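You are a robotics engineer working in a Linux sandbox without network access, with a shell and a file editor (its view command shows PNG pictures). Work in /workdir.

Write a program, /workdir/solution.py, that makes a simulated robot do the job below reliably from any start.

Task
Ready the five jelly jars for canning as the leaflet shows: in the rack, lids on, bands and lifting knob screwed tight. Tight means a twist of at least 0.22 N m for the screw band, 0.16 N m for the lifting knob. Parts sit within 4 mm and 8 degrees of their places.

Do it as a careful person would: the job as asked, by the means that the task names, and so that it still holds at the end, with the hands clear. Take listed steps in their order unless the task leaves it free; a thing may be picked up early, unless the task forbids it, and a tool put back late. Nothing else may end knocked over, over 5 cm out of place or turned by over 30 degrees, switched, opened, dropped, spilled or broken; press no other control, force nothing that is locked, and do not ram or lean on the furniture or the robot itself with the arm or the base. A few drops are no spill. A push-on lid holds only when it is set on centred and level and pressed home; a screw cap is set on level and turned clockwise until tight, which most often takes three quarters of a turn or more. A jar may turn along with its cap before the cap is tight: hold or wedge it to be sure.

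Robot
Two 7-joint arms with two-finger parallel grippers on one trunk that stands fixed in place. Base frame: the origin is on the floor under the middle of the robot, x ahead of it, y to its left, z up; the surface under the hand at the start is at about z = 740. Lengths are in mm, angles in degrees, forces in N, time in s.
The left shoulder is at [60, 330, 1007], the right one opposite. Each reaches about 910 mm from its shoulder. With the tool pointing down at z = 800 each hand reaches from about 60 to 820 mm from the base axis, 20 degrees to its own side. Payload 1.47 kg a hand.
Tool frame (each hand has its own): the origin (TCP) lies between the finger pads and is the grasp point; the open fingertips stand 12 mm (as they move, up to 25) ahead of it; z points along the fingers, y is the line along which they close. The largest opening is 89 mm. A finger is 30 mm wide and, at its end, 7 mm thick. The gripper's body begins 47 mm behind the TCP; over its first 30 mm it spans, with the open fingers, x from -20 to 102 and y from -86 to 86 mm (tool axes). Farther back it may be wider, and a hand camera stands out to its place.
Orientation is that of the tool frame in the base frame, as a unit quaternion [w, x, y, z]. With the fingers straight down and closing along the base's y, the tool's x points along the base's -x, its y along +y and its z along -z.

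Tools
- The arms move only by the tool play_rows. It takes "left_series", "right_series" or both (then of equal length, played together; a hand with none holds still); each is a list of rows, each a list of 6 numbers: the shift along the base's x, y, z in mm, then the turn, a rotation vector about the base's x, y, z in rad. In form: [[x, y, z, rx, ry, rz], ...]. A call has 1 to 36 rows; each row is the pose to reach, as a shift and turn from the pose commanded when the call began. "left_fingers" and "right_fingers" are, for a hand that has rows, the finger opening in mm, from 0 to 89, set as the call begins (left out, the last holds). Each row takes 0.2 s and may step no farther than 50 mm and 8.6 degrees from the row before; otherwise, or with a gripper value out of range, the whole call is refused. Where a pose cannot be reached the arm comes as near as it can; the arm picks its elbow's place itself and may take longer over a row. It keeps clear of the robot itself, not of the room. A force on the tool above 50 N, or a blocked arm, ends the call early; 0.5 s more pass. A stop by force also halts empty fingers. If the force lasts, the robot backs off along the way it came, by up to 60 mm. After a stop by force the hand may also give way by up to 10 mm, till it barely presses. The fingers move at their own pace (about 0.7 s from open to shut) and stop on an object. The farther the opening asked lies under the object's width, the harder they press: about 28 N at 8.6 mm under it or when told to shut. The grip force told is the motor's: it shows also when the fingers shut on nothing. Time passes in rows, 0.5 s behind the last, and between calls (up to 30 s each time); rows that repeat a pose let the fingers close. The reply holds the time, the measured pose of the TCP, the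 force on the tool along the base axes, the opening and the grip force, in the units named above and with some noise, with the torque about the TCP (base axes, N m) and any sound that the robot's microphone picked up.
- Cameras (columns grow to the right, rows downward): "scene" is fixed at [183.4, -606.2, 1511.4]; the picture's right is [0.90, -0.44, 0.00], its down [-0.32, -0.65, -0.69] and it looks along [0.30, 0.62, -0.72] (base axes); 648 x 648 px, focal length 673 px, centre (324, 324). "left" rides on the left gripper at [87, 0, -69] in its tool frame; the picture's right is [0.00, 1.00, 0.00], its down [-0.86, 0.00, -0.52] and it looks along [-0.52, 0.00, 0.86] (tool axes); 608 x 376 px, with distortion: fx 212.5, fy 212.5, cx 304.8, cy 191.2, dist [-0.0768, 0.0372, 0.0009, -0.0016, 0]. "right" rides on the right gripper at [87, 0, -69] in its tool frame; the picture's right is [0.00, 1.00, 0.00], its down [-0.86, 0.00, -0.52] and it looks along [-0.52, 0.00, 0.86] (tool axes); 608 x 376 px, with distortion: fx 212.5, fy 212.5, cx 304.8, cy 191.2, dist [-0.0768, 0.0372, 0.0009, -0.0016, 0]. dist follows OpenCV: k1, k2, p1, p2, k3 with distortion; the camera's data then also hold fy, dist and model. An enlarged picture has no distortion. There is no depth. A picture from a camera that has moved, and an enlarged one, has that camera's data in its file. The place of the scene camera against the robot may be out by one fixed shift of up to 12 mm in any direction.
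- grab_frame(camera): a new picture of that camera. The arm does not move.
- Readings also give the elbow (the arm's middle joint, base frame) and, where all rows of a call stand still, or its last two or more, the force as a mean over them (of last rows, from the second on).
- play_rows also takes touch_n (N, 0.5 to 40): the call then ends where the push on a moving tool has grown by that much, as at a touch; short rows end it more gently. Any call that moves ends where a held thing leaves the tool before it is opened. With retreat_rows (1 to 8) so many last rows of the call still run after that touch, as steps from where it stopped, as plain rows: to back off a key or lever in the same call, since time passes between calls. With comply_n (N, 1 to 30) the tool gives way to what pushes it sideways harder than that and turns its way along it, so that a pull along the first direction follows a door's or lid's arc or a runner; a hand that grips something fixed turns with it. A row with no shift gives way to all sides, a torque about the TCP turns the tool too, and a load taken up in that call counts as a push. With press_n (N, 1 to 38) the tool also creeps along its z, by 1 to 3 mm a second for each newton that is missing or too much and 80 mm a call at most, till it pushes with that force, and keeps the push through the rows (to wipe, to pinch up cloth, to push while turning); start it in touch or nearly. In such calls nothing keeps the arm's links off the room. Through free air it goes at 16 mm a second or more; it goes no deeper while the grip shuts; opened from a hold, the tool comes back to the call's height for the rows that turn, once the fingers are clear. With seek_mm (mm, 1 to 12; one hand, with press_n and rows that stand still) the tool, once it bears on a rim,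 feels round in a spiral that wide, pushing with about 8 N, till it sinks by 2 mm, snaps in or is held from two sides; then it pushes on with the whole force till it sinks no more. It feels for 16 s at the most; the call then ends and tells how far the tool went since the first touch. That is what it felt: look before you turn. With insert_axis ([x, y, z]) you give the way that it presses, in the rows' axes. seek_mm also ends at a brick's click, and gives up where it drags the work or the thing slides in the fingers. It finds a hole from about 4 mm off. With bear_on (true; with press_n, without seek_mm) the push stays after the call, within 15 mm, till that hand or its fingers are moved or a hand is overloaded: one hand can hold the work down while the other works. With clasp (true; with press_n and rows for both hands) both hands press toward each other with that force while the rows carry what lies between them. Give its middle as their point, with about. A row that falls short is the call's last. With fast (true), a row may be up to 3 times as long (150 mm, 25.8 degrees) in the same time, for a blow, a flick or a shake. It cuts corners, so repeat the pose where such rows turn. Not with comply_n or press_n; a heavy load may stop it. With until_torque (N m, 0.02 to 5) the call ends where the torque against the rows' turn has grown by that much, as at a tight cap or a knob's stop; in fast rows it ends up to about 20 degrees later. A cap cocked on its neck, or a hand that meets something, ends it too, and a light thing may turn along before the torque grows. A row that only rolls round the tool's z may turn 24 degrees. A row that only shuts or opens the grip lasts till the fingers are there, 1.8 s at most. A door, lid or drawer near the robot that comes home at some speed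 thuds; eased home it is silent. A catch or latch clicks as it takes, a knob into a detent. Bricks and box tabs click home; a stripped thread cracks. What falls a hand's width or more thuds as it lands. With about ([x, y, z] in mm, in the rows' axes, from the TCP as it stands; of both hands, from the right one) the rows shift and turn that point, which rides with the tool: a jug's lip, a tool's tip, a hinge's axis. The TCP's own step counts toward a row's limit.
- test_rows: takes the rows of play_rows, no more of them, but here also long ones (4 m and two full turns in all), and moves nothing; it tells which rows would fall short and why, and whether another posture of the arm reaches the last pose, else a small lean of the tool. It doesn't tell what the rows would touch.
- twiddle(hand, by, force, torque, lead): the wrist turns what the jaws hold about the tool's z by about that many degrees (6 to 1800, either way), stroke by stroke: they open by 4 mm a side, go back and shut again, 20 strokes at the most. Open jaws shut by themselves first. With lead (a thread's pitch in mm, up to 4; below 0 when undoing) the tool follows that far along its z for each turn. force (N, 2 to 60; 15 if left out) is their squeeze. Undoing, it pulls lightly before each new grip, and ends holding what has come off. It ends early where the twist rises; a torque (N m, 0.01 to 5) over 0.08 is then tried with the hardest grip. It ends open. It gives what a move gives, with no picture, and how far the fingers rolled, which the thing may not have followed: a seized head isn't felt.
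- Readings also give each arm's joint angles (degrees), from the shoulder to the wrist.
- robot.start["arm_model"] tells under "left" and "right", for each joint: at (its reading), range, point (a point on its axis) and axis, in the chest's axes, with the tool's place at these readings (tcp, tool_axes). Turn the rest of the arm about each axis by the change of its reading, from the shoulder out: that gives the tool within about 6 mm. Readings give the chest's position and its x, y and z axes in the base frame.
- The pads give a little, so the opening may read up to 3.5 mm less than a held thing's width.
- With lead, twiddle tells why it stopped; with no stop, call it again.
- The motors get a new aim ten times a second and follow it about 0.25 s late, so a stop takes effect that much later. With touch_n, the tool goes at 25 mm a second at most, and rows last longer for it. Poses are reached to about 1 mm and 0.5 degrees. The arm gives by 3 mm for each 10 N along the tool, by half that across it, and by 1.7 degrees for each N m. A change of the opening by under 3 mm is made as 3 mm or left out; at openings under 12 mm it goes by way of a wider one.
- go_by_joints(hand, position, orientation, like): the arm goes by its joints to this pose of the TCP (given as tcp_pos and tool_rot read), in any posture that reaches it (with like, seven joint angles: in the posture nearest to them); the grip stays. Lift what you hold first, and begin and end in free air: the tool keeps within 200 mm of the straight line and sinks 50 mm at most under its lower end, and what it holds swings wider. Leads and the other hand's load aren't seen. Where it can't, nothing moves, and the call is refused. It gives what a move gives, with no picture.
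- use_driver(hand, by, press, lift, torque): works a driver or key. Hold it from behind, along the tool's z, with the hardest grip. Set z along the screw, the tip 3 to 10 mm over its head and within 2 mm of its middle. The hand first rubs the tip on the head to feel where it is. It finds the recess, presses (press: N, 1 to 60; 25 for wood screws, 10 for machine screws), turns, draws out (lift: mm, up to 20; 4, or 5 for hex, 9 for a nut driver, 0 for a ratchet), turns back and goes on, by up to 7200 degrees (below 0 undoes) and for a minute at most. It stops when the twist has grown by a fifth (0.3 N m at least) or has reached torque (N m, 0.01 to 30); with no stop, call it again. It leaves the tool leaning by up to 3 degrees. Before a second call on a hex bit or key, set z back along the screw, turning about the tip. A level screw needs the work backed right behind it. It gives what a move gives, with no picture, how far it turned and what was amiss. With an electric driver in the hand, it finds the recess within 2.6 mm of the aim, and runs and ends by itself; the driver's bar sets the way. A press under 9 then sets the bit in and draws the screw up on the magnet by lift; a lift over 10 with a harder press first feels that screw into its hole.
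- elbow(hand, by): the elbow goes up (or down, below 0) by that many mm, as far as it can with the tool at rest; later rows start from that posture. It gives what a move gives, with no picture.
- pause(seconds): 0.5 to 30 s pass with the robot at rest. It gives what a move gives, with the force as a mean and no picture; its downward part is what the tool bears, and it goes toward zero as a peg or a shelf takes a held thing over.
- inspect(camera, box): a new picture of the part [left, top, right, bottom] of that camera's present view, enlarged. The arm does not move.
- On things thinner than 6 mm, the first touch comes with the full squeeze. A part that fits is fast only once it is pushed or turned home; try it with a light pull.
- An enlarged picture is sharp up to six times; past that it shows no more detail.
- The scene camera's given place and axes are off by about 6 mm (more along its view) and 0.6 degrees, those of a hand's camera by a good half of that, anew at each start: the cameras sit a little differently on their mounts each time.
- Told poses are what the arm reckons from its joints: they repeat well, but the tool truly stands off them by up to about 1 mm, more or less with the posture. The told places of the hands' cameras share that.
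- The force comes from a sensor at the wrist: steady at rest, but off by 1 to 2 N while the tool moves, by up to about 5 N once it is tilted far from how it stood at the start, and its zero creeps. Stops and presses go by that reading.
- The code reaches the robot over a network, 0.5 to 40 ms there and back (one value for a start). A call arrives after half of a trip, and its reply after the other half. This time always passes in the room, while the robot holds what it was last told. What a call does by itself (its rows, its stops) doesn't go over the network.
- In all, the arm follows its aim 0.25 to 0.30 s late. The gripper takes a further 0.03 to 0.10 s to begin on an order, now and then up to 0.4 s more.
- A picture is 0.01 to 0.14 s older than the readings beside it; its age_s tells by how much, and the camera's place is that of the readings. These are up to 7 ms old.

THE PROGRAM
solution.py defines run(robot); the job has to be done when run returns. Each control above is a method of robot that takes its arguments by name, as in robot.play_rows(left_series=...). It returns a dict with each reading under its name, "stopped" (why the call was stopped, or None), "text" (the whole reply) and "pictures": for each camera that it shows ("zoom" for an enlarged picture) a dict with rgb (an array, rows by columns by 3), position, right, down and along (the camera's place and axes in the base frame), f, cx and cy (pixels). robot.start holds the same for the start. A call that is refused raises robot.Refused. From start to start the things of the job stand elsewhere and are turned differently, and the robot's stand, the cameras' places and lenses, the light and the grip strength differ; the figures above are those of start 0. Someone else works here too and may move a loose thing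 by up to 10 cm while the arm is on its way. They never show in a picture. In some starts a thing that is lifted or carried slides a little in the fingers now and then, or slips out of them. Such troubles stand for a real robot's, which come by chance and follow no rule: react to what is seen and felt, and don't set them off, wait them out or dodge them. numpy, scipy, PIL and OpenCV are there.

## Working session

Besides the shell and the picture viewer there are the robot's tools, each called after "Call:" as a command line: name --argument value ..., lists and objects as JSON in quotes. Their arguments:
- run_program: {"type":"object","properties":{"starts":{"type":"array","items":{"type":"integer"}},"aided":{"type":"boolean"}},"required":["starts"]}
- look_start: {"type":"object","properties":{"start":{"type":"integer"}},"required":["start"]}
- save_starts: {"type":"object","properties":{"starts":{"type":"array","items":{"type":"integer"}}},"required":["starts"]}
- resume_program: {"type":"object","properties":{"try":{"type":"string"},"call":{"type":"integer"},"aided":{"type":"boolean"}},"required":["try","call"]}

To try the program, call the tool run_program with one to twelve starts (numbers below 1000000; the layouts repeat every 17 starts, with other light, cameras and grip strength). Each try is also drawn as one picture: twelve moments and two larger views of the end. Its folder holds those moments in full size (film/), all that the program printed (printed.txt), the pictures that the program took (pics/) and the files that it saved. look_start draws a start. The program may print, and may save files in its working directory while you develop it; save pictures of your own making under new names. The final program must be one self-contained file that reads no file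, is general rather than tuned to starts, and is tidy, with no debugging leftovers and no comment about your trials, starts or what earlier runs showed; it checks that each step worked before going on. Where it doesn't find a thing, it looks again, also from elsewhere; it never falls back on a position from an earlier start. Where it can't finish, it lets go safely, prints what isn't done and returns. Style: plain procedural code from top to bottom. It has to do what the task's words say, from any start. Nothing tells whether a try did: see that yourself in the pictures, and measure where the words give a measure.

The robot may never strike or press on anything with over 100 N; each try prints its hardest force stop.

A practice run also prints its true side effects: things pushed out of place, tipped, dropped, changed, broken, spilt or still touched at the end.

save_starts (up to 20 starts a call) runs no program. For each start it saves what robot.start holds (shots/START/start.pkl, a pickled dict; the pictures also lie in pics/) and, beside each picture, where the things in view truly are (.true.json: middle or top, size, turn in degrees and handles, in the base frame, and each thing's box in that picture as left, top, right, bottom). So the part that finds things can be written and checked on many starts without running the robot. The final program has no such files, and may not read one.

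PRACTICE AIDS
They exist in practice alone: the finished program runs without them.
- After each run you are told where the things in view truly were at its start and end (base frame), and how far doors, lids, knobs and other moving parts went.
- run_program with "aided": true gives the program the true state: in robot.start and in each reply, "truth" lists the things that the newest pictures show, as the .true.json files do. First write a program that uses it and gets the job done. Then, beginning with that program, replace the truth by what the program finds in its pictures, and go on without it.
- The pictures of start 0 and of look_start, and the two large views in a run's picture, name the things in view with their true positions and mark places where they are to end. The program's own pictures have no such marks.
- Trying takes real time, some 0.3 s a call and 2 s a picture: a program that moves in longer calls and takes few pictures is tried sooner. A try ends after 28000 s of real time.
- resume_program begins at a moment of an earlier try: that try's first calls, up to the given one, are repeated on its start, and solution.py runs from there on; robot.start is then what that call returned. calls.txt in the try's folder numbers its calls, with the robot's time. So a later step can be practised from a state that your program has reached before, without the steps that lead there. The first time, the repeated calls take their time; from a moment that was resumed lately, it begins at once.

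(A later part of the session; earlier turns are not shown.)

```bash
cd /workdir; ls; wc -l src/*; cat src/a_head.py src/b_cam.py src/c_rack.py
```

```text
__pycache__
dev
pics
runs
shots
solution.py
src
start0
tmp
   82 src/a_head.py
   76 src/b_cam.py
   91 src/c_rack.py
   71 src/d_spot.py
   95 src/e_rims.py
  182 src/g_move.py
  104 src/h_plan.py
  112 src/i_find.py
  161 src/j_carry.py
   32 src/y_run.py
 1006 total
"""Readies five jelly jars for canning: jars into the rack, lids on, bands and knob screwed tight.

Lengths are in mm and angles in degrees, in the robot's base frame. A part's pose is the middle of
its top face and its upward axis.
"""
import functools
import itertools

import cv2
import numpy as np
from scipy import ndimage
from scipy.optimize import least_squares, linear_sum_assignment
from scipy.spatial.transform import Rotation

SIDE = {"left": 1, "right": -1}
UP = np.array([0.0, 0.0, 1.0])

TABLE_MIDDLE, TABLE_HALF = (620.0, 40.0), (340.0, 680.0)  # the part of the room that is searched

# The rack, with heights above the table.
PLATE, CUP_TOP, POST_TOP = 6.0, 28.0, 119.0
PLATE_RADIUS, CUP_CIRCLE = 108.0, 73.0
HOLE_RINGS = [(16.58, 10), (33.28, 15), (54.08, 25), (72.86, 30), (91.62, 40)]
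HOLES = np.concatenate([-r * np.exp(2j * np.pi * np.arange(n) / n) for r, n in HOLE_RINGS])

# The parts: width and height, and how high their tops stand above the table when they are in place.
SIZE = {"jar": (55.0, 72.0), "lid": (50.0, 5.0), "band": (58.0, 15.0), "knob": (40.0, 32.0)}
PLACED = {"jar": 78.0, "lid": 80.0, "band": 88.0}
LAYERS = ["jar", "lid", "band"]

now = {}          # the newest readings
cameras = {}      # per hand: its camera, and how that sits on it
world = {"table": 740.0, "hand": "left"}
loose = []        # the parts that still lie about
held = {}         # the part in the fingers, with its pose in the tool frame
stands = []       # the tops of the pegs that lids were taken from
filled = [0] * 5  # per cup: how many of the layers it holds


class Trouble(Exception):
    """A step did not work."""


# ---------------------------------------------------------------- geometry

def turned(axis, degrees):
    return Rotation.from_rotvec(np.radians(degrees) * np.asarray(axis, float)).as_matrix()


def unit(vector):
    return np.asarray(vector, float) / np.linalg.norm(vector)


def towards(degrees):
    return np.array([np.cos(np.radians(degrees)), np.sin(np.radians(degrees)), 0.0])


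def bearing(vector):
    return float(np.degrees(np.arctan2(vector[1], vector[0])))


def apart(a, b):
    """The level distance between two points."""
    return float(np.hypot(a[0] - b[0], a[1] - b[1]))


def at_height(point, z):
    return np.array([point[0], point[1], z], float)


def angle_between(a, b):
    return float(np.degrees(np.arccos(np.clip(np.dot(a, b), -1, 1))))


def nearest_angle(angle, to, period=360):
    return (angle - to + period / 2) % period - period / 2 + to


def tipping(a, b):
    """The shortest turn that takes direction a to direction b."""
    normal = np.cross(a, b)
    return turned(normal / (np.linalg.norm(normal) + 1e-12), angle_between(a, b))


# ---------------------------------------------------------------- cameras

def camera_pose(view, mount=None):
    shift, twist = cameras[view["hand"]]["mount"] if mount is None else mount
    return view["tcp"] + view["tool"] @ shift, view["axes"] @ Rotation.from_rotvec(twist).as_matrix()


def project(view, points, mount=None):
    origin, axes = camera_pose(view, mount)
    local = (points - origin) @ axes
    return view["middle"] + view["f"] * local[..., :2] / np.maximum(local[..., 2:], 1.0)


def sample(image, pixels):
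    pixels = pixels.astype(np.float32)
    return cv2.remap(image, pixels[..., 0], pixels[..., 1], cv2.INTER_LINEAR, borderMode=cv2.BORDER_REPLICATE)


def visible(view, points):
    """Which points lie in the picture and are not hidden by the hand that carries the camera."""
    pixels = project(view, points)
    height, width = view["rgb"].shape[:2]
    seen = ((pixels > 1) & (pixels < [width - 2, height - 2])).all(-1)
    eye = cameras[view["hand"]]["mount"][0]
    ray = (points - view["tcp"]) @ view["tool"] - eye
    tip = finger_reach(view["gap"]) + 2
    for face in (16.0, 0.0, -16.0):
        share = (face - eye[0]) / np.minimum(ray[..., 0], -1e-6)
        y, z = np.abs(eye[1] + share * ray[..., 1]), eye[2] + share * ray[..., 2]
        inner = view["gap"] / 2 - 1.5
        finger = (z < tip) & (y > inner) & (y < inner + 20 + 0.6 * (tip - z))
        seen &= ~((share < 1) & (finger | (z < -42)))
    return seen


def finger_reach(gap):
    """How far the fingertips stand ahead of the TCP at this opening."""
    return float(np.interp(gap, [0, 20, 40, 50, 58, 66, 75, 89], [24.1, 25, 24.1, 22.8, 21.3, 19.6, 17.1, 12.2]))


def level_grid(middle, half, step):
    xs, ys = (middle[k] + np.arange(-half[k], half[k] + step / 2, step) for k in (0, 1))
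    return np.stack(np.broadcast_arrays(xs[:, None], ys[None, :], float(middle[2])), -1)


def offsets(radius, step):
    """A square of complex offsets that holds a circle of this radius."""
    line = np.arange(-np.ceil(radius / step), np.ceil(radius / step) + 1) * step
    return line[:, None] + 1j * line[None, :]


def spread(image, kernel):
    return cv2.filter2D(image.astype(np.float32), -1, kernel.astype(np.float32), borderType=cv2.BORDER_CONSTANT)


def mean_over(image, inner, outer, step):
    distance = np.abs(offsets(outer, step))
    kernel = (distance >= inner) & (distance <= outer)
    return spread(image, kernel / kernel.sum())


def edge_field(flat, seen):
    """Edge directions as doubled angles, of length near 1 on clear edges, whichever side is brighter."""
    logs = cv2.GaussianBlur(np.log(flat + 25), (0, 0), 0.7)
    slope = (np.gradient(logs, axis=0) + 1j * np.gradient(logs, axis=1))
    return (slope ** 2).sum(-1) / ((np.abs(slope) ** 2).sum(-1) + 0.05 ** 2) * seen


def roundness(field, radius, step):
    """For each place, how well the edges form a circle of this radius about it (1 at best)."""
    offset = offsets(radius + 2 * step, step)
    weight = np.exp(-0.5 * ((np.abs(offset) - radius) / (0.6 * step)) ** 2)
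    kernel = weight / weight.sum() * np.exp(2j * np.angle(offset))
    return spread(field.real, kernel.real) + spread(field.imag, kernel.imag)


# ---------------------------------------------------------------- seeing the rack

def rack_point(height, cup=None):
    """The point at this height above the table on the rack's axis, or on that of one of its cups."""
    x, y, _, angle = world["rack"]
    middle = np.array([x, y, world["table"] + height])
    return middle if cup is None else middle + CUP_CIRCLE * towards(angle + 72 * cup)


def hole_points(rack):
    x, y, z, angle = rack
    places = x + 1j * y + HOLES * np.exp(1j * np.radians(angle))
    return np.stack([places.real, places.imag, np.full(len(places), z)], -1)


def spot_rack(views, middle, half):
    """The rough middle of the rack: a grey disc with a round edge. None if no view shows one."""
    step = 3.0
    grid = level_grid(at_height(middle, world["table"] + PLATE), half, step)
    maps = []
    for view in views:
        flat, seen = sample(view["rgb"], project(view, grid)), visible(view, grid)
        rim = ndimage.maximum_filter(roundness(edge_field(flat, seen), PLATE_RADIUS, step), 3)
        grey = (flat[..., 2] + 5 > 0.72 * (flat[..., 0] + 5)) & seen
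        maps.append(np.maximum(rim, 0) * mean_over(grey, 0, 100, step))
    score = ndimage.gaussian_filter(np.sum(maps, 0), 1)
    return grid[np.unravel_index(score.argmax(), score.shape)] if score.max() > 0.1 else None


def match_holes(view, middle):
    """Pairs the dark dots near this point with the plate's holes: pixels, hole numbers and rack pose."""
    step, z = 0.5, world["table"] + PLATE
    grid = level_grid(at_height(middle, z), (120, 120), step)
    grey = cv2.GaussianBlur(sample(view["rgb"], project(view, grid)).mean(-1), (0, 0), 1.0)
    dark = cv2.morphologyEx(grey, cv2.MORPH_BLACKHAT, cv2.getStructuringElement(cv2.MORPH_ELLIPSE, (19, 19)))
    dark = dark / (grey + dark + 5) * visible(view, grid)
    labels, _ = ndimage.label((dark > 0.1) & (dark > 0.5 * ndimage.maximum_filter(dark, 11)))
    dots = []
    for number, box in enumerate(ndimage.find_objects(labels), 1):
        blob = labels[box] == number
        if 8 <= min(blob.shape) and max(blob.shape) <= 14 and blob.mean() > 0.66 and np.ptp(blob.shape) <= 2:
            row, column = ndimage.center_of_mass(blob * dark[box])
            dots.append(grid[box[0].start, box[1].start] + step * np.array([row, column, 0]))
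    if len(dots) < 15:
        return None
    dots = np.array(dots)
    places = dots[:, 0] + 1j * dots[:, 1]
    centres = middle[0] + 1j * middle[1] + offsets(16, 1.0).ravel()
    radii = np.array([radius for radius, _ in HOLE_RINGS])
    distances = np.abs(places[None] - centres[:, None])[..., None]
    votes = {scale: np.exp(-0.5 * ((distances - scale * radii) ** 2).min(-1)).sum(1)
             for scale in np.arange(0.95, 1.051, 0.0125)}
    scale = max(votes, key=lambda s: votes[s].max())
    centre = centres[votes[scale].argmax()]
    spins = scale * np.exp(1j * np.radians(np.arange(-36, 36, 0.5)))
    misses = np.abs(places[None, :, None] - centre - spins[:, None, None] * HOLES).min(-1)
    spin = spins[np.exp(-0.25 * misses ** 2).sum(1).argmax()]
    for limit in (2.5, 2.0, 1.5):
        misses = np.abs(places[:, None] - centre - spin * HOLES)
        good = misses.min(1) < limit
        if good.sum() < max(15, 0.6 * len(dots)):
            return None
        numbers = misses.argmin(1)[good]
        spin, centre = np.polyfit(HOLES[numbers], places[good], 1)
    return project(view, dots[good]), numbers, np.array([centre.real, centre.imag, z, np.degrees(np.angle(spin))])


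def see_rack(view, middle):
    """The holes of the rack in one view, looked for within a hand's width of this point."""
    match = match_holes(view, middle)
    if match is None:
        rough = spot_rack([view], middle, (240, 240))
        match = None if rough is None else match_holes(view, rough)
    return match


def fit_mount(sightings):
    """Fits a camera's mount and the rack's pose to the holes seen from several sides."""
    shift, twist = cameras[sightings[0][0]["hand"]]["mount"]
    first = sightings[0][1][2]
    fifths = [round((first[3] - match[2][3]) / 72) for _, match in sightings]

    def misses(q):
        return np.concatenate([
            project(view, hole_points(q[6:] - [0, 0, 0, 72 * fifth])[numbers], (q[:3], q[3:6])) - pixels
            for (view, (pixels, numbers, _)), fifth in zip(sightings, fifths)]).ravel()

    fit = least_squares(misses, np.r_[shift, twist, first], loss="soft_l1", f_scale=0.5, x_scale="jac")
    return (fit.x[:3], fit.x[3:6]), fit.x[6:], float(np.sqrt(np.mean(fit.fun ** 2)))
```

```bash
cd /workdir; cat src/d_spot.py src/e_rims.py src/g_move.py
```

```text
# ---------------------------------------------------------------- spotting loose parts

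SPOT_HEIGHT = {"jar": 69.0, "lid": 24.0, "band": 19.0, "knob": 27.0}


def ramp(value, low, high):
    return np.clip((value - low) / (high - low), 0, 1)


def colours(flat):
    """How much each pixel looks like jelly, gold, bare metal, something without colour, or wood (0 to 1)."""
    red, green, blue = np.moveaxis(flat + 4, -1, 0)
    jelly = ramp(red / green, 1.15, 1.5) * ramp(blue / green, 0.85, 1.0)
    gold = ramp(blue / green, 0.62, 0.48) * ramp(green / red, 0.55, 0.65)
    metal = ramp(blue / red, 0.68, 0.8) * ramp(green / red, 0.8, 0.88) * ramp(green, 45, 75)
    plain = ramp((blue + 15) / (red + 15), 0.62, 0.78) * ramp((green + 15) / (red + 15), 0.65, 0.8)
    wood = ramp(blue / red, 0.8, 0.7) * ramp(red, 40, 70) * (1 - jelly) * (1 - gold)
    return {"jelly": jelly, "gold": gold, "metal": metal, "plain": plain, "wood": wood}


def likeness(kind, flat, seen, step):
    """For each place in a levelled picture, how much it looks like the top of such a part."""
    colour, field = colours(flat), edge_field(flat, seen)

    def circle(radius):
        return ndimage.maximum_filter(np.maximum(roundness(field, radius, step), 0), 3)

    if kind == "jar":
        return mean_over(colour["jelly"], 0, 18, step) * (0.2 + circle(21) + circle(25)) / 1.4
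    if kind == "lid":
        return mean_over(colour["metal"], 0, 21, step) * mean_over(1 - colour["metal"], 29, 35, step) * circle(25)
    if kind == "band":
        glare = ramp(flat[..., 1], 200, 240)
        ring = mean_over(np.maximum(colour["gold"], glare), 21, 28, step)
        return ring * (1 - mean_over(np.maximum(colour["jelly"], glare), 0, 15, step)) * (circle(29) + circle(20)) / 1.6
    red = mean_over(flat[..., 0], 0, 5, step)
    around = np.sort([np.roll(red, np.round(30 / step * towards(a)[:2]).astype(int), (0, 1))
                      for a in range(0, 360, 45)], 0)
    darker = ramp(mean_over(flat[..., 0], 0, 16, step) / (around[2] + 1), 0.9, 0.6)
    return mean_over(colour["plain"], 0, 16, step) * darker * ramp(mean_over(colour["wood"], 24, 34, step), 0.4, 0.7)


def spot(kind, views, middle, half):
    """Rough places of such parts as the views agree on them, best first, as (score, top) pairs."""
    step = 2.0
    grid = level_grid(at_height(middle, world["table"] + SPOT_HEIGHT[kind]), half, step)
    total, weights = 0.0, 0.15
    for view in views:
        seen = visible(view, grid)
        ray = grid - camera_pose(view)[0]
        weight = ramp(mean_over(seen, 0, 30, step), 0.7, 1.0) * ray[..., 2] ** 2 / (ray ** 2).sum(-1)
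        score = likeness(kind, sample(view["rgb"], project(view, grid)), seen, step)
        total, weights = total + weight * ndimage.maximum_filter(score, 3), weights + weight
    score = ndimage.gaussian_filter(total / weights, 1.5)
    peaks = (score == ndimage.maximum_filter(score, 35)) & (score > 0.05)
    return sorted(zip(score[peaks], grid[peaks]), key=lambda peak: -peak[0])


def spot_leaflet(views):
    """The foot line of the leaflet behind the rack, as x over y; far away where there is no leaflet."""
    grid = level_grid(rack_point(0) + [330, 0, 0], (210, 330), 6.0)
    pallor, count = 0.0, 1e-3
    for view in views:
        flat, seen = sample(view["rgb"], project(view, grid)), visible(view, grid)
        pallor, count = pallor + seen * (flat[..., 2] + 4) / (flat[..., 0] + 4), count + seen
    pallor = ndimage.median_filter(pallor / count, 5)
    sheet = ndimage.binary_opening(pallor > 1.2 * np.median(pallor[:6]), np.ones((8, 16)))
    foot = np.where(sheet.any(0), grid[sheet.argmax(0), 0, 0], 5000.0)
    return grid[0, :, 1], ndimage.minimum_filter1d(foot, 9)


# ---------------------------------------------------------------- measuring round parts

# The circles that a part shows, as (radius, depth below its top, weight). A jar's third one is the jelly.
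RIMS = {"jar": ((24.55, 0, 0.3), (21.35, 0, 0.2), (21.25, 8.8, 0.5)),
        "lid": ((24.3, 0, 1.0),),
        "band": ((29.0, 0, 0.5), (20.3, 0, 0.5))}


def in_plane(middle, axis, places):
    """Points of the plane square to this axis, given as complex offsets from its middle."""
    u, v, _ = tipping(UP, axis).T
    return middle + places.real[..., None] * u + places.imag[..., None] * v


def axes_around(axis, *tilts):
    """This axis, and others all round it at these angles."""
    frame = tipping(UP, axis)
    return [axis] + [frame @ turned(towards(a), tilt) @ UP
                     for tilt in tilts for a in np.linspace(0, 360, int(tilt), endpoint=False)]


def search_rims(kind, view, top, axes, within, rises):
    """The few poses near this one at which the edges in the picture best form the part's circles."""
    pixels_per_mm = view["f"] / np.linalg.norm(top - camera_pose(view)[0])
    soft = cv2.GaussianBlur(view["rgb"], (0, 0), 0.3 * pixels_per_mm)
    square = offsets(within + RIMS[kind][0][0] + 3, 1.0)
    seen = visible(view, in_plane(top, axes[0], square))
    poses = []
    for axis, rise in itertools.product(axes, rises):
        grid = in_plane(top + rise * axes[0], axis, square)
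        fields = {depth: edge_field(sample(soft, project(view, grid - depth * axis)), seen)
                  for depth in {depth for _, depth, _ in RIMS[kind]}}
        score = sum(weight * roundness(fields[depth], radius, 1.0) for radius, depth, weight in RIMS[kind])
        score = score * (np.abs(square) <= within) - 0.003 * angle_between(axis, axes[0])
        poses.append((score.max(), grid[np.unravel_index(score.argmax(), score.shape)], axis))
    return [pose[1:] for pose in sorted(poses, key=lambda pose: -pose[0])[:5]]


def edge_rays(view, middle, axis, radius, width, innermost):
    """Rays through the edge near each point of a circle, and how clear those edges are (0 to 1)."""
    spokes = np.exp(1j * np.radians(np.arange(0, 360, 2.0)))
    across = np.arange(-width - 0.8, width + 0.81, 0.1)
    points = in_plane(middle, axis, spokes[:, None] * (radius + across))
    profile = np.sqrt(sample(view["rgb"], project(view, points)) + 10)
    slope = np.linalg.norm(ndimage.gaussian_filter(profile, (1, 2, 0), (0, 1, 0), mode="nearest"), axis=-1)
    crests = slope * (slope == ndimage.maximum_filter1d(slope, 5, axis=1)) * (np.abs(across) <= width)
    if innermost:
        best = (crests > np.maximum(0.04, 0.3 * crests.max(1, keepdims=True))).argmax(1)
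    else:
        best = (crests * np.exp(-(across / width) ** 2)).argmax(1)
    pick = (np.arange(len(spokes)), best)
    return points[pick] - camera_pose(view)[0], ramp(crests[pick], 0.02, 0.08) * visible(view, points[pick])


def trace_rims(kind, view, top, axis, level):
    """Refines a pose on the edges, if level then only sideways. First gives the share of the circles found."""
    frame, origin = tipping(UP, axis), camera_pose(view)[0]
    q = first = np.r_[top, 0.0, 0.0]
    stiffness = [0.02, 0.02, 5, 200, 200] if level else [0.02, 0.02, 0.02, 0.5, 0.5]

    def circle(q, depth=0.0):
        axis = frame @ unit([q[3], q[4], 1.0])
        return q[:3] - depth * axis, axis

    def misses(q):
        rows = []
        for (radius, depth, _), (rays, clear) in zip(RIMS[kind], edges):
            middle, axis = circle(q, depth)
            hits = origin + rays * ((middle - origin) @ axis / (rays @ axis))[:, None]
            rows.append((np.linalg.norm(hits - middle, axis=1) - radius) * clear)
        return np.array(rows)

    def loss(q):
        return np.r_[0.25 * width * np.tanh(misses(q).ravel() / (0.25 * width)), stiffness * (q - first)]

    for width in (2.0, 1.5, 1.0, 1.0):
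        edges = [edge_rays(view, *circle(q, depth), radius, width, kind == "lid") for radius, depth, _ in RIMS[kind]]
        q = least_squares(loss, q, x_scale=[1, 1, 1, 0.04, 0.04], max_nfev=15).x
    clear = np.array([clear for _, clear in edges])
    found = np.mean(clear * (np.abs(misses(q)) < (0.6 if kind == "lid" else 0.4) * clear), 1)
    return float(found @ [weight for _, _, weight in RIMS[kind]]), *circle(q)


def measure(kind, view, top, within, axes=None, rises=(0,)):
    """The exact pose of a jar, lid or band near this point, or None if the view shows no such part.

    Without axes to try, it is taken to stand level with its top at this height.
    """
    guesses = search_rims(kind, view, top, axes or [UP], within, rises)
    share, top, axis = max((trace_rims(kind, view, *guess, not axes) for guess in guesses), key=lambda fit: fit[0])
    face = sample(view["rgb"], project(view, in_plane(top - 4 * axis, axis, offsets(10, 1.0))))
    jelly_shows = colours(face)["jelly"].mean() > 0.25
    return (top, axis) if share > 0.5 and not (kind == "lid" and jelly_shows) else None


# ---------------------------------------------------------------- moving the arms

def call(control, **arguments):
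    reply = control(**arguments)
    now.update(reply)
    return reply


def pose(hand):
    w, x, y, z = now[hand + "_tool_rot"]
    return np.array(now[hand + "_tcp_pos"], float), Rotation.from_quat([x, y, z, w]).as_matrix()


def other(hand):
    return "left" if hand == "right" else "right"


def attitude(yaw, lean=0.0):
    """Fingers down, with the camera on the side of this bearing and the fingertips leaned toward it."""
    return turned(UP, yaw + 180) @ turned([0, 1, 0], lean) @ np.diag([-1.0, 1.0, -1.0])


def shoulder(hand):
    return np.array([60.0, 330.0 * SIDE[hand], 1007.0])


def outward(hand, point):
    return bearing(point - shoulder(hand))


def heading(hand, position, rotation):
    """The yaw of a tool pose, counted the way that the wrist gets there."""
    return nearest_angle(bearing(rotation[:, 1]) + 90, outward(hand, position))


def spare_reach(hand, position, rotation):
    """How much farther the arm could stretch in this pose."""
    wrist = position - 247 * rotation[:, 2] - shoulder(hand)
    along = wrist @ rotation[:, 2]
    return 632 - float(np.hypot(along, np.linalg.norm(wrist - along * rotation[:, 2]) - 76))


def route(hand, stops, step=45.0):
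    """Poses a row apart, from where the hand is through these poses."""
    position, rotation = pose(hand)
    poses = []
    for goal, goal_rotation in stops:
        yaw = heading(hand, position, rotation)
        swing = heading(hand, goal, goal_rotation) - yaw
        tilt = Rotation.from_matrix(rotation.T @ turned(UP, -swing) @ goal_rotation)
        turn = abs(swing) + np.degrees(tilt.magnitude())
        count = int(max(np.linalg.norm(goal - position) / step, turn / 8)) + 1
        for share in np.r_[np.arange(1, count + 1) / count, 1.0]:
            poses.append((position + share * (goal - position),
                          turned(UP, share * swing) @ rotation @ (tilt ** share).as_matrix()))
        position, rotation = goal, goal_rotation
    return poses


def play(robot, routes, fingers=None, **options):
    """Plays each hand's poses; tells whether something stopped them."""
    count = max(len(poses) for poses in routes.values())
    bases = {hand: pose(hand) for hand in routes}
    for rows in np.array_split(np.arange(count), (count + 21) // 22):
        arguments = {}
        for hand, poses in routes.items():
            chunk = [poses[min(row, len(poses) - 1)] for row in rows]
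            position, rotation = bases[hand]
            arguments[hand + "_series"] = [
                np.r_[p - position, Rotation.from_matrix(r @ rotation.T).as_rotvec()].tolist() for p, r in chunk]
            if fingers is not None:
                arguments[hand + "_fingers"] = float(fingers)
            bases[hand] = chunk[-1]
        if call(robot.play_rows, **arguments, **options)["stopped"]:
            return True
    return False


def move(robot, hand, *stops, fingers=None, step=45.0):
    """Goes through these poses in free air."""
    if play(robot, {hand: route(hand, stops, step)}, fingers):
        raise Trouble(f"the {hand} hand was stopped on its way")
    position, rotation = pose(hand)
    if np.linalg.norm(position - stops[-1][0]) > 5 or np.trace(rotation.T @ stops[-1][1]) < 2.995:
        raise Trouble(f"the {hand} hand fell short")


def feel(robot, hand, goal, step=2.0, force=4.0):
    """Goes straight and slowly to this point; tells whether it touched something before."""
    return play(robot, {hand: route(hand, [(goal, pose(hand)[1])], step)}, touch_n=force)


def set_fingers(robot, hand, opening):
    rows = [[0.0] * 6] * 2
    call(robot.play_rows, **{hand + "_series": rows, hand + "_fingers": float(opening)})
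    return now[hand + "_finger_gap"]


def safe_height(kind=None):
    """How high above the table the fingers, or a part of this kind in them, clear the post."""
    return POST_TOP + {"jar": 80.0, "knob": 55.0}.get(kind, 45.0)


def travel(robot, hand, position, rotation, fingers=None):
    """Goes to a pose by way of the safe height."""
    height = world["table"] + safe_height(held.get("kind"))
    start, start_rotation = pose(hand)
    stops = [(at_height(start, height), start_rotation)] if start[2] < height else []
    stops += [(at_height(position, height), rotation)] if position[2] < height else []
    move(robot, hand, *stops, (position, rotation), fingers=fingers)


def rise(robot, hand, height):
    position, rotation = pose(hand)
    if position[2] < world["table"] + height:
        play(robot, {hand: route(hand, [(at_height(position, world["table"] + height), rotation)])})


def go_by_joints(robot, hand, position, rotation, like):
    x, y, z, w = Rotation.from_matrix(rotation).as_quat()
    try:
        call(robot.go_by_joints, hand=hand, position=position.tolist(), orientation=[w, x, y, z], like=like)
    except robot.Refused as refusal:
        raise Trouble(f"the {hand} arm can't take up its posture") from refusal


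def park(robot, hand):
    """Takes the arm to its own side, above all things, with the elbow up."""
    position, rotation = np.array([380.0, 480.0 * SIDE[hand], world["table"] + 250]), attitude(0, 10)
    if np.linalg.norm(pose(hand)[0] - position) > 10:
        rise(robot, hand, 200)
        go_by_joints(robot, hand, position, rotation, [-20, -25, 0, 145, 0, 45, -20])


def take_turn(robot, hand):
    """Makes room for this hand, and sets its elbow right if that has wandered."""
    park(robot, other(hand))
    if abs(now[hand + "_joint angles"][2]) > 45:
        park(robot, hand)


# ---------------------------------------------------------------- taking pictures

def picture_axes(picture):
    return np.stack([picture["right"], picture["down"], picture["along"]], 1).astype(float)


def note_cameras(start):
    for hand in SIDE:
        picture, (position, rotation) = start["pictures"][hand], pose(hand)
        cameras[hand] = {"mount": ((picture["position"] - position) @ rotation, np.zeros(3)),
                         "axes": rotation.T @ picture_axes(picture), "f": picture["f"],
                         "size": np.array(picture["rgb"].shape[1::-1], float)}


def look(robot, hand, point=None, half=0.0):
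    """A picture by this hand's camera: all of its view, or enlarged to this far around a point."""
    camera = cameras[hand]
    middle = extent = camera["size"] / 2
    if point is not None:
        position, rotation = pose(hand)
        local = ((point - position) @ rotation - camera["mount"][0]) @ camera["axes"]
        extent = extent * np.clip(camera["f"] * half / local[2] / extent[1], 0.2, 1.0)
        middle = np.clip(middle + camera["f"] * local[:2] / local[2], extent, camera["size"] - extent)
    box = np.r_[middle - extent, middle + extent].astype(int).tolist()
    picture = call(robot.inspect, camera=hand, box=box)["pictures"]["zoom"]
    axes = picture_axes(picture)
    return {"hand": hand, "rgb": picture["rgb"].astype(np.float32), "f": picture["f"], "axes": axes,
            "middle": np.array([picture["cx"], picture["cy"]]), "tool": axes @ camera["axes"].T,
            "tcp": pose(hand)[0], "gap": now[hand + "_finger_gap"]}


def viewpoint(hand, point, rotation, height, slant=31.0):
    """A pose at this height, within reach, whose camera sees the point this far off the tool's axis."""
    ray = rotation @ turned([0, 1, 0], -slant) @ UP
    eye = rotation @ cameras[hand]["mount"][0]
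    position = point - eye + ray * (world["table"] + height + eye[2] - point[2]) / ray[2]
    while spare_reach(hand, position, rotation) < 3:
        position = position - 5 * towards(outward(hand, position))
    return position, rotation
```

```bash
cd /workdir; cat src/h_plan.py src/i_find.py src/j_carry.py src/y_run.py
```

```text
# ---------------------------------------------------------------- choosing grips

# Per kind: how far behind the fingertips the part is held, how far below its top, and the gap that closes on it.
GRIP = {"jar": (8.0, 23.0, 40.0), "lid": (7.5, 2.5, 46.0), "band": (4.0, 8.5, 45.0), "knob": (9.0, 9.5, 0.0)}
LEANS = (0, 8, 15, 22, 30)


def opening_for(kind):
    return SIZE[kind][0] + 13


@functools.cache
def gripper_points(opening):
    """Points that fill the gripper, in the tool frame, as it closes from this opening."""
    inner, tip = opening / 2, finger_reach(opening - 13)
    linkage = np.interp(opening, [0, 55, 89], [62, 76, 86])
    blocks = [(-15, 15, inner, inner + 8, tip - 8, tip), (-15, 15, inner, inner + 15, tip - 41, tip - 8),
              (-14, 14, inner + 8, (inner + 15 + linkage) / 2, -40, -26), (-14, 14, inner + 8, linkage, -70, -44),
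              (-21, 28, 0, 50, -80, -49), (-37, 37, 0, 45, -250, -130), (-57, -34, 0, 25, -120, -85),
              (30, 75, 0, 13, -105, -80), (75, 108, 0, 13, -100, -68)]
    points = np.concatenate([np.stack(np.meshgrid(*[np.linspace(low, high, int((high - low) / 11) + 2)
                                                    for low, high in np.reshape(block, (3, 2))]), -1).reshape(-1, 3)
                             for block in blocks])
    return np.concatenate([points, points * [1, -1, 1]])


def obstacles(skip_part=None, skip_cup=None, at_least=0):
    """All that stands on the table, as upright cylinders (x, y, top, radius); cups count with at_least layers."""
    things = [(*rack_point(PLATE), PLATE_RADIUS), (*rack_point(POST_TOP), 5.0)]
    things += [(*top, 19.0) for top in stands]
    for cup in range(5):
        things.append((*rack_point(CUP_TOP, cup), 32.5))
        layers = max(filled[cup], at_least)
        if layers and cup != skip_cup:
            things.append((*rack_point(PLACED[LAYERS[layers - 1]], cup), 29.0))
    for part in loose:
        if part is not skip_part:
            width, height = SIZE[part["kind"]]
            slant = np.hypot(*part["axis"][:2])
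            middle = part["top"] - part["axis"] * height / 2
            top = max(part["top"][2], middle[2]) + slant * width / 2
            things.append((*at_height(middle, top), width / 2 + slant * min(height / 2, 8) + 2))
    return np.array(things)


def clearance(points, things):
    """How far these points keep from the cylinders and from the leaflet, which leans back from its foot."""
    near = things[np.hypot(*(things[:, :2] - points[0, :2]).T) < 170 + things[:, 3]]
    low = points[points[:, 2] < world["table"] + POST_TOP + 20]
    beside = np.hypot(low[:, None, 0] - near[:, 0], low[:, None, 1] - near[:, 1]) - near[:, 3]
    gaps = np.hypot(np.maximum(beside, 0), np.maximum(low[:, None, 2] - near[:, 2], 0))
    leaflet = np.interp(points[:, 1], *world["leaflet"]) + 0.45 * (points[:, 2] - world["table"]) - points[:, 0]
    return min(gaps.min(initial=30.0), leaflet.min())


def stance(hand, kind, top, axis, lean, things, avoid=()):
    """The best tool pose for holding a part at this pose with this lean, as (cost, position, rotation)."""
    width, height = SIZE[kind]
    inset, depth, _ = GRIP[kind]
    slant = np.hypot(*axis[:2])
    floor = max(world["table"], top[2] - height * axis[2] - slant * width / 2)
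    if kind == "lid" and floor > world["table"] + 12:
        floor -= 12
    if kind == "band":
        depth = min(depth, height - 2.5 - inset * towards(lean)[0] - 15 * abs(towards(lean)[1]))
    above = world["table"] + safe_height(kind)
    points = gripper_points(opening_for(kind))
    best = (np.inf, None, None)
    for yaw in outward(hand, top) + np.arange(-120, 121, 15):
        rotation = tipping(UP, axis) @ attitude(yaw, lean)
        position = top - depth * axis - (finger_reach(width) - inset) * rotation[:, 2]
        spare = min(spare_reach(hand, at_height(position, z), rotation) for z in (position[2], above))
        turn = heading(hand, position, rotation) - outward(hand, position)
        cost = (turn / 100) ** 2 + (angle_between(-rotation[:, 2], UP) / 14) ** 2 + max(0, 20 - spare) / 15
        if spare < 0 or abs(turn) > 125 or cost >= best[0]:
            continue
        placed = position + points @ rotation.T
        lift = max(0.0, floor + 1.5 - placed[:, 2].min())
        room = clearance(placed + lift * UP, things)
        cost += 0.5 * lift + (max(0, 14 - room) / 4) ** 2 + 5 * sum(np.trace(rotation.T @ r) > 2.8 for r in avoid)
        if room > 2 and lift < 7.5 and cost < best[0]:
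            best = (cost, position + lift * UP, rotation)
    return best


def choose(kind):
    """Which part goes to which cup next, by which hand and with which lean."""
    layer = LAYERS.index(kind)
    parts = [part for part in loose if part["kind"] == kind]
    cups = [cup for cup in range(5) if filled[cup] == layer]
    ways = list(itertools.product(SIDE, LEANS))
    picks = np.array([[stance(hand, kind, part["top"], part["axis"], lean, obstacles(part), part["avoid"])[0]
                       for hand, lean in ways] for part in parts])
    puts = np.array([[stance(hand, kind, rack_point(PLACED[kind], cup), UP, lean, obstacles(None, cup, layer + 1))[0]
                      for hand, lean in ways] for cup in cups])
    totals = np.minimum(picks[:, None] + puts[None], 1000.0)
    pairs = [(p, c, totals[p, c].argmin()) for p, c in zip(*linear_sum_assignment(totals.min(-1)))]
    pairs = [pair for pair in pairs if totals[pair] < 1000]
    if not pairs:
        return None
    p, c, way = max(pairs, key=lambda pair: (parts[pair[0]]["exact"], ways[pair[2]][0] == world["hand"], -totals[pair]))
    return parts[p], cups[c], *ways[way]


# ---------------------------------------------------------------- finding things

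def survey(robot, aside=0.0):
    """Pictures of the whole table, taken by both hands side by side."""
    for hand in SIDE:
        park(robot, hand)
    views = []
    for x, y, lean in ((400, 460, 12), (520, 460, 22), (650, 460, 28), (650, 170, 40), (520, 170, 22), (400, 170, 12)):
        goals = {hand: np.array([x, y * side + aside, world["table"] + 245]) for hand, side in SIDE.items()}
        play(robot, {hand: route(hand, [(goal, attitude(0, lean))]) for hand, goal in goals.items()}, 89)
        views += [look(robot, hand) for hand in SIDE]
    return views


def note_rack(rack):
    world["rack"] = np.r_[rack[:3], nearest_angle(rack[3], world["rack"][3], 72)]


def sight_rack(robot, hand):
    """Finds the rack from where the hand is; gives the view and its holes, or None."""
    middle = rack_point(PLATE)
    view = look(robot, hand, middle, 135)
    match = match_holes(view, middle)
    if match is None:
        middle = spot_rack([look(robot, hand)], middle, (180, 180))
        if middle is None:
            return None
        view = look(robot, hand, middle, 135)
        match = match_holes(view, middle)
    if match is None:
        return None
    note_rack(match[2])
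    return view, match


def find_rack(robot, hand):
    """Measures where the rack stands, looking from several sides if need be."""
    slant = 10 if held else 31
    for turn, lean, height in ((0, 15, 200), (-50, 10, 260), (50, 10, 260), (0, 30, 300)):
        rotation = attitude(outward(hand, rack_point(0)) + turn, lean)
        travel(robot, hand, *viewpoint(hand, rack_point(PLATE), rotation, height, slant))
        if sight_rack(robot, hand):
            return
    raise Trouble("the rack can't be seen")


def calibrate(robot, hand):
    """Finds out how the camera sits on this hand, from the rack's holes seen from five sides."""
    take_turn(robot, hand)
    for _ in range(4):
        sightings = []
        for turn, lean, aside in ((-125, 0, 0), (-60, 10, 80), (0, 30, 0), (60, 10, -80), (125, 0, 0)):
            rotation = attitude(outward(hand, rack_point(0)) + turn, lean)
            travel(robot, hand, *viewpoint(hand, rack_point(PLATE) + aside * rotation[:, 1], rotation, 175))
            sightings.append(sight_rack(robot, hand))
        sightings = [sighting for sighting in sightings if sighting]
        if len(sightings) >= 4:
            mount, rack, misfit = fit_mount(sightings)
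            if misfit < 0.5:
                cameras[hand]["mount"] = mount
                note_rack(rack)
                return
        find_rack(robot, hand)
    raise Trouble(f"the {hand} camera can't be calibrated")


def wanted(kind):
    """How many loose parts of this kind there must be."""
    return 1 if kind == "knob" else sum(layers <= LAYERS.index(kind) for layers in filled)


def take_stock(kind, views, middle, half):
    """Adds the parts of this kind that the views show to the loose ones, as far as some are missing."""
    least = {"jar": 0.2, "lid": 0.33, "band": 0.25, "knob": 0.3}[kind]
    for score, top in spot(kind, views, middle, half):
        missing = wanted(kind) > sum(part["kind"] == kind for part in loose)
        new = all(apart(top, part["top"]) > 30 for part in loose) and apart(top, rack_point(0)) > PLATE_RADIUS
        if missing and new and score > least:
            loose.append({"kind": kind, "top": top, "axis": UP, "exact": False, "avoid": []})


def search_table(robot, kind):
    """Looks over the table again until no part of this kind is missing."""
    for aside in (0, 70, -70):
        if wanted(kind) > sum(part["kind"] == kind for part in loose):
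            take_stock(kind, survey(robot, aside), TABLE_MIDDLE, TABLE_HALF)


def forget(part):
    loose[:] = [each for each in loose if each is not part]


def examine(robot, hand, part):
    """Measures a loose part from where the hand is. If it has gone, looks for it round about."""
    kind = part["kind"]
    view = look(robot, hand, part["top"], 55)
    if part["exact"]:
        found = measure(kind, view, part["top"], [part["axis"]], 6)
    else:
        found = measure(kind, view, part["top"], axes_around(UP, 7, 13), 18, (-6, -2, 2))
    if found:
        part.update(top=found[0], axis=found[1] if angle_between(found[1], UP) > 3 else UP, exact=True)
        return True
    forget(part)
    views = []
    for turn in (-30, 30):
        travel(robot, hand, *viewpoint(hand, part["top"], attitude(outward(hand, part["top"]) + turn, 20), 230, 20))
        views.append(look(robot, hand))
    take_stock(kind, views, part["top"], (170, 170))
    return False


# ---------------------------------------------------------------- picking and placing

def holding(hand, kind):
    return abs(now[hand + "_finger_gap"] - SIZE[kind][0] + 1) < 3.5


def hover(robot, hand, part, lean):
    """Measures a part from a hand's width above it."""
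    _, position, rotation = stance(hand, part["kind"], part["top"], UP, lean, obstacles(part))
    travel(robot, hand, position + 80 * UP, rotation, fingers=89)
    examine(robot, hand, part)


def pick(robot, hand, part, lean):
    """Takes a measured part and lifts it, unless a last look shows that it has been moved."""
    kind = part["kind"]
    _, position, rotation = stance(hand, kind, part["top"], part["axis"], lean, obstacles(part), part["avoid"])
    part["avoid"].append(rotation)
    before, way_in = part["top"], part["axis"] if part["axis"][2] > 0.9 else -rotation[:, 2]
    above = position + (GRIP[kind][1] + 22) * way_in
    if apart(pose(hand)[0], position) < 40:
        move(robot, hand, (above + 30 * UP, rotation), (above, rotation), fingers=89, step=25)
    else:
        travel(robot, hand, above, rotation, fingers=89)
    if not examine(robot, hand, part):
        return False
    position = position + part["top"] - before
    move(robot, hand, (position + (GRIP[kind][1] + 14) * way_in, rotation), fingers=opening_for(kind))
    if feel(robot, hand, position, step=4, force=5):
        if np.linalg.norm(pose(hand)[0] - position) > 4:
            part["exact"] = False
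            raise Trouble(f"the fingers met something beside the {kind}")
        move(robot, hand, (pose(hand)[0] + 3 * way_in, rotation))
    set_fingers(robot, hand, GRIP[kind][2])
    part["exact"] = False
    if not holding(hand, kind):
        raise Trouble(f"the fingers missed the {kind}")
    position, rotation = pose(hand)
    forget(part)
    held.update(kind=kind, hand=hand, home=(position, rotation), part=part,
                top=(part["top"] - position) @ rotation * [1, 0, 1], axis=unit(part["axis"] @ rotation * [1, 0, 1]))
    if kind == "lid" and part["top"][2] > world["table"] + 18:
        stands.append(part["top"] - 5 * UP)
    move(robot, hand, (position + 20 * UP, rotation), step=10)
    return True


def see_held(robot, hand):
    """Measures how the part sits in the fingers."""
    kind = held["kind"]
    if not holding(hand, kind):
        raise Trouble(f"the {kind} has slipped out")
    position, rotation = pose(hand)
    top, axis = position + rotation @ held["top"], rotation @ held["axis"]
    axes = [turned(rotation[:, 1], tilt) @ axis for tilt in (0, -6, 6, -12, 12, -18, 18)]
    found = measure(kind, look(robot, hand, top, 45), top, axes, 12, (-9, -6, -3, 0, 3))
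    if found:
        held.update(top=(found[0] - position) @ rotation, axis=found[1] @ rotation)


def carrying(top, rotation):
    """The tool pose, turned much like this, that holds the part level with its top at this point."""
    rotation = tipping(rotation @ held["axis"], UP) @ rotation
    return top - rotation @ held["top"], rotation


def see_layer(robot, hand, layer, cup):
    """The pose of a cup's jar, lid or band, as seen from where the hand is, or None."""
    top = rack_point(PLACED[LAYERS[layer]], cup)
    return measure(LAYERS[layer], look(robot, hand, top, 50), top, [UP], 8, (-3, 0, 3))


def find_place(robot, hand, cup, lean):
    """Where the held part's top is to go, seen from close by, and the tool's turn for putting it there."""
    kind, layer = held["kind"], filled[cup]
    for _ in range(3):
        place = rack_point(PLACED[kind], cup)
        rotation = stance(hand, kind, place, UP, lean, obstacles(None, cup))[2]
        if rotation is None:
            raise Trouble("the cup is out of reach")
        if layer == 0:
            travel(robot, hand, *viewpoint(hand, rack_point(PLATE), rotation, safe_height(kind), 10))
            if sight_rack(robot, hand) and apart(rack_point(0, cup), place) < 10:
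                return rack_point(PLACED[kind], cup), rotation
        else:
            travel(robot, hand, *viewpoint(hand, place, rotation, safe_height(kind), 19))
            below = see_layer(robot, hand, layer - 1, cup)
            if below:
                return at_height(below[0], place[2]), rotation
        find_rack(robot, hand)
    raise Trouble(f"the place for the {kind} can't be seen")


def let_go(robot, hand):
    set_fingers(robot, hand, opening_for(held["kind"]))
    held.clear()
    position, rotation = pose(hand)
    move(robot, hand, (position + 35 * UP, rotation), step=12)


def put(robot, hand, cup, lean):
    """Sets the held part in its cup, or on what is in it."""
    kind = held["kind"]
    gap = {"jar": 28.0, "lid": 9.0, "band": 14.0}[kind]
    for _ in range(3):
        place, rotation = find_place(robot, hand, cup, lean)
        travel(robot, hand, *carrying(place + (gap + 12) * UP, rotation))
        see_held(robot, hand)
        move(robot, hand, carrying(place + gap * UP, rotation))
        move(robot, hand, carrying(place + gap * UP, rotation))
        seat = carrying(place, rotation)[0]
        touched = feel(robot, hand, seat - 5 * UP, step=2.5 if kind == "jar" else 1.5, force=5)
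        if touched and pose(hand)[0][2] < seat[2] + 2.5:
            break
    else:
        raise Trouble(f"the {kind} does not go into its place")
    let_go(robot, hand)
    move(robot, hand, viewpoint(hand, place, rotation, safe_height(), 36), fingers=89)
    seen = see_layer(robot, hand, filled[cup], cup)
    if not seen or np.linalg.norm(seen[0] - place) > 3.5 or angle_between(seen[1], UP) > 6:
        raise Trouble(f"the {kind} does not sit well")
    filled[cup] += 1


def recover(robot):
    """After a mishap: sets a held part back where it was, and takes the hands up."""
    hand = world["hand"]
    if held and holding(hand, held["kind"]):
        position, rotation = held["home"]
        travel(robot, hand, position + 12 * UP, rotation)
        feel(robot, hand, position - 3 * UP)
        loose.append(held["part"])
        let_go(robot, hand)
    held.clear()
    set_fingers(robot, hand, max(now[hand + "_finger_gap"], 72))
    park(robot, hand)


def fill(robot, kind):
    """Brings a part of this kind to each cup."""
    for _ in range(30):
        if not wanted(kind):
            return
        search_table(robot, kind)
        choice = choose(kind) if any(part["kind"] == kind for part in loose) else None
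        if choice is None:
            raise Trouble(f"no {kind} that can be brought to the rack is found")
        part, cup, hand, lean = choice
        world["hand"] = hand
        try:
            take_turn(robot, hand)
            if not part["exact"]:
                hover(robot, hand, part, lean)
            elif pick(robot, hand, part, lean):
                put(robot, hand, cup, lean)
        except Trouble as trouble:
            print(f"Trying again: {trouble}.")
            recover(robot)
    raise Trouble(f"not every {kind} is in place")


# ---------------------------------------------------------------- the job

def take_in_scene(robot):
    """Finds the rack, calibrates both cameras on it, and notes where the leaflet and the parts are."""
    for aside in (0, 70, -70):
        views = survey(robot, aside)
        middle = spot_rack(views, TABLE_MIDDLE, TABLE_HALF)
        if middle is not None:
            break
    else:
        raise Trouble("the rack is not found")
    world["rack"] = np.r_[middle, 0.0]
    world["leaflet"] = spot_leaflet(views)
    for hand in SIDE:
        calibrate(robot, hand)
    for kind in SIZE:
        take_stock(kind, views, TABLE_MIDDLE, TABLE_HALF)


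def run(robot):
    now.update(robot.start)
    note_cameras(robot.start)
    try:
        take_in_scene(robot)
        for kind in LAYERS:
            fill(robot, kind)
    except Trouble as trouble:
        print(f"Not finished: {trouble}.")
    for hand in SIDE:
        park(robot, hand)
```

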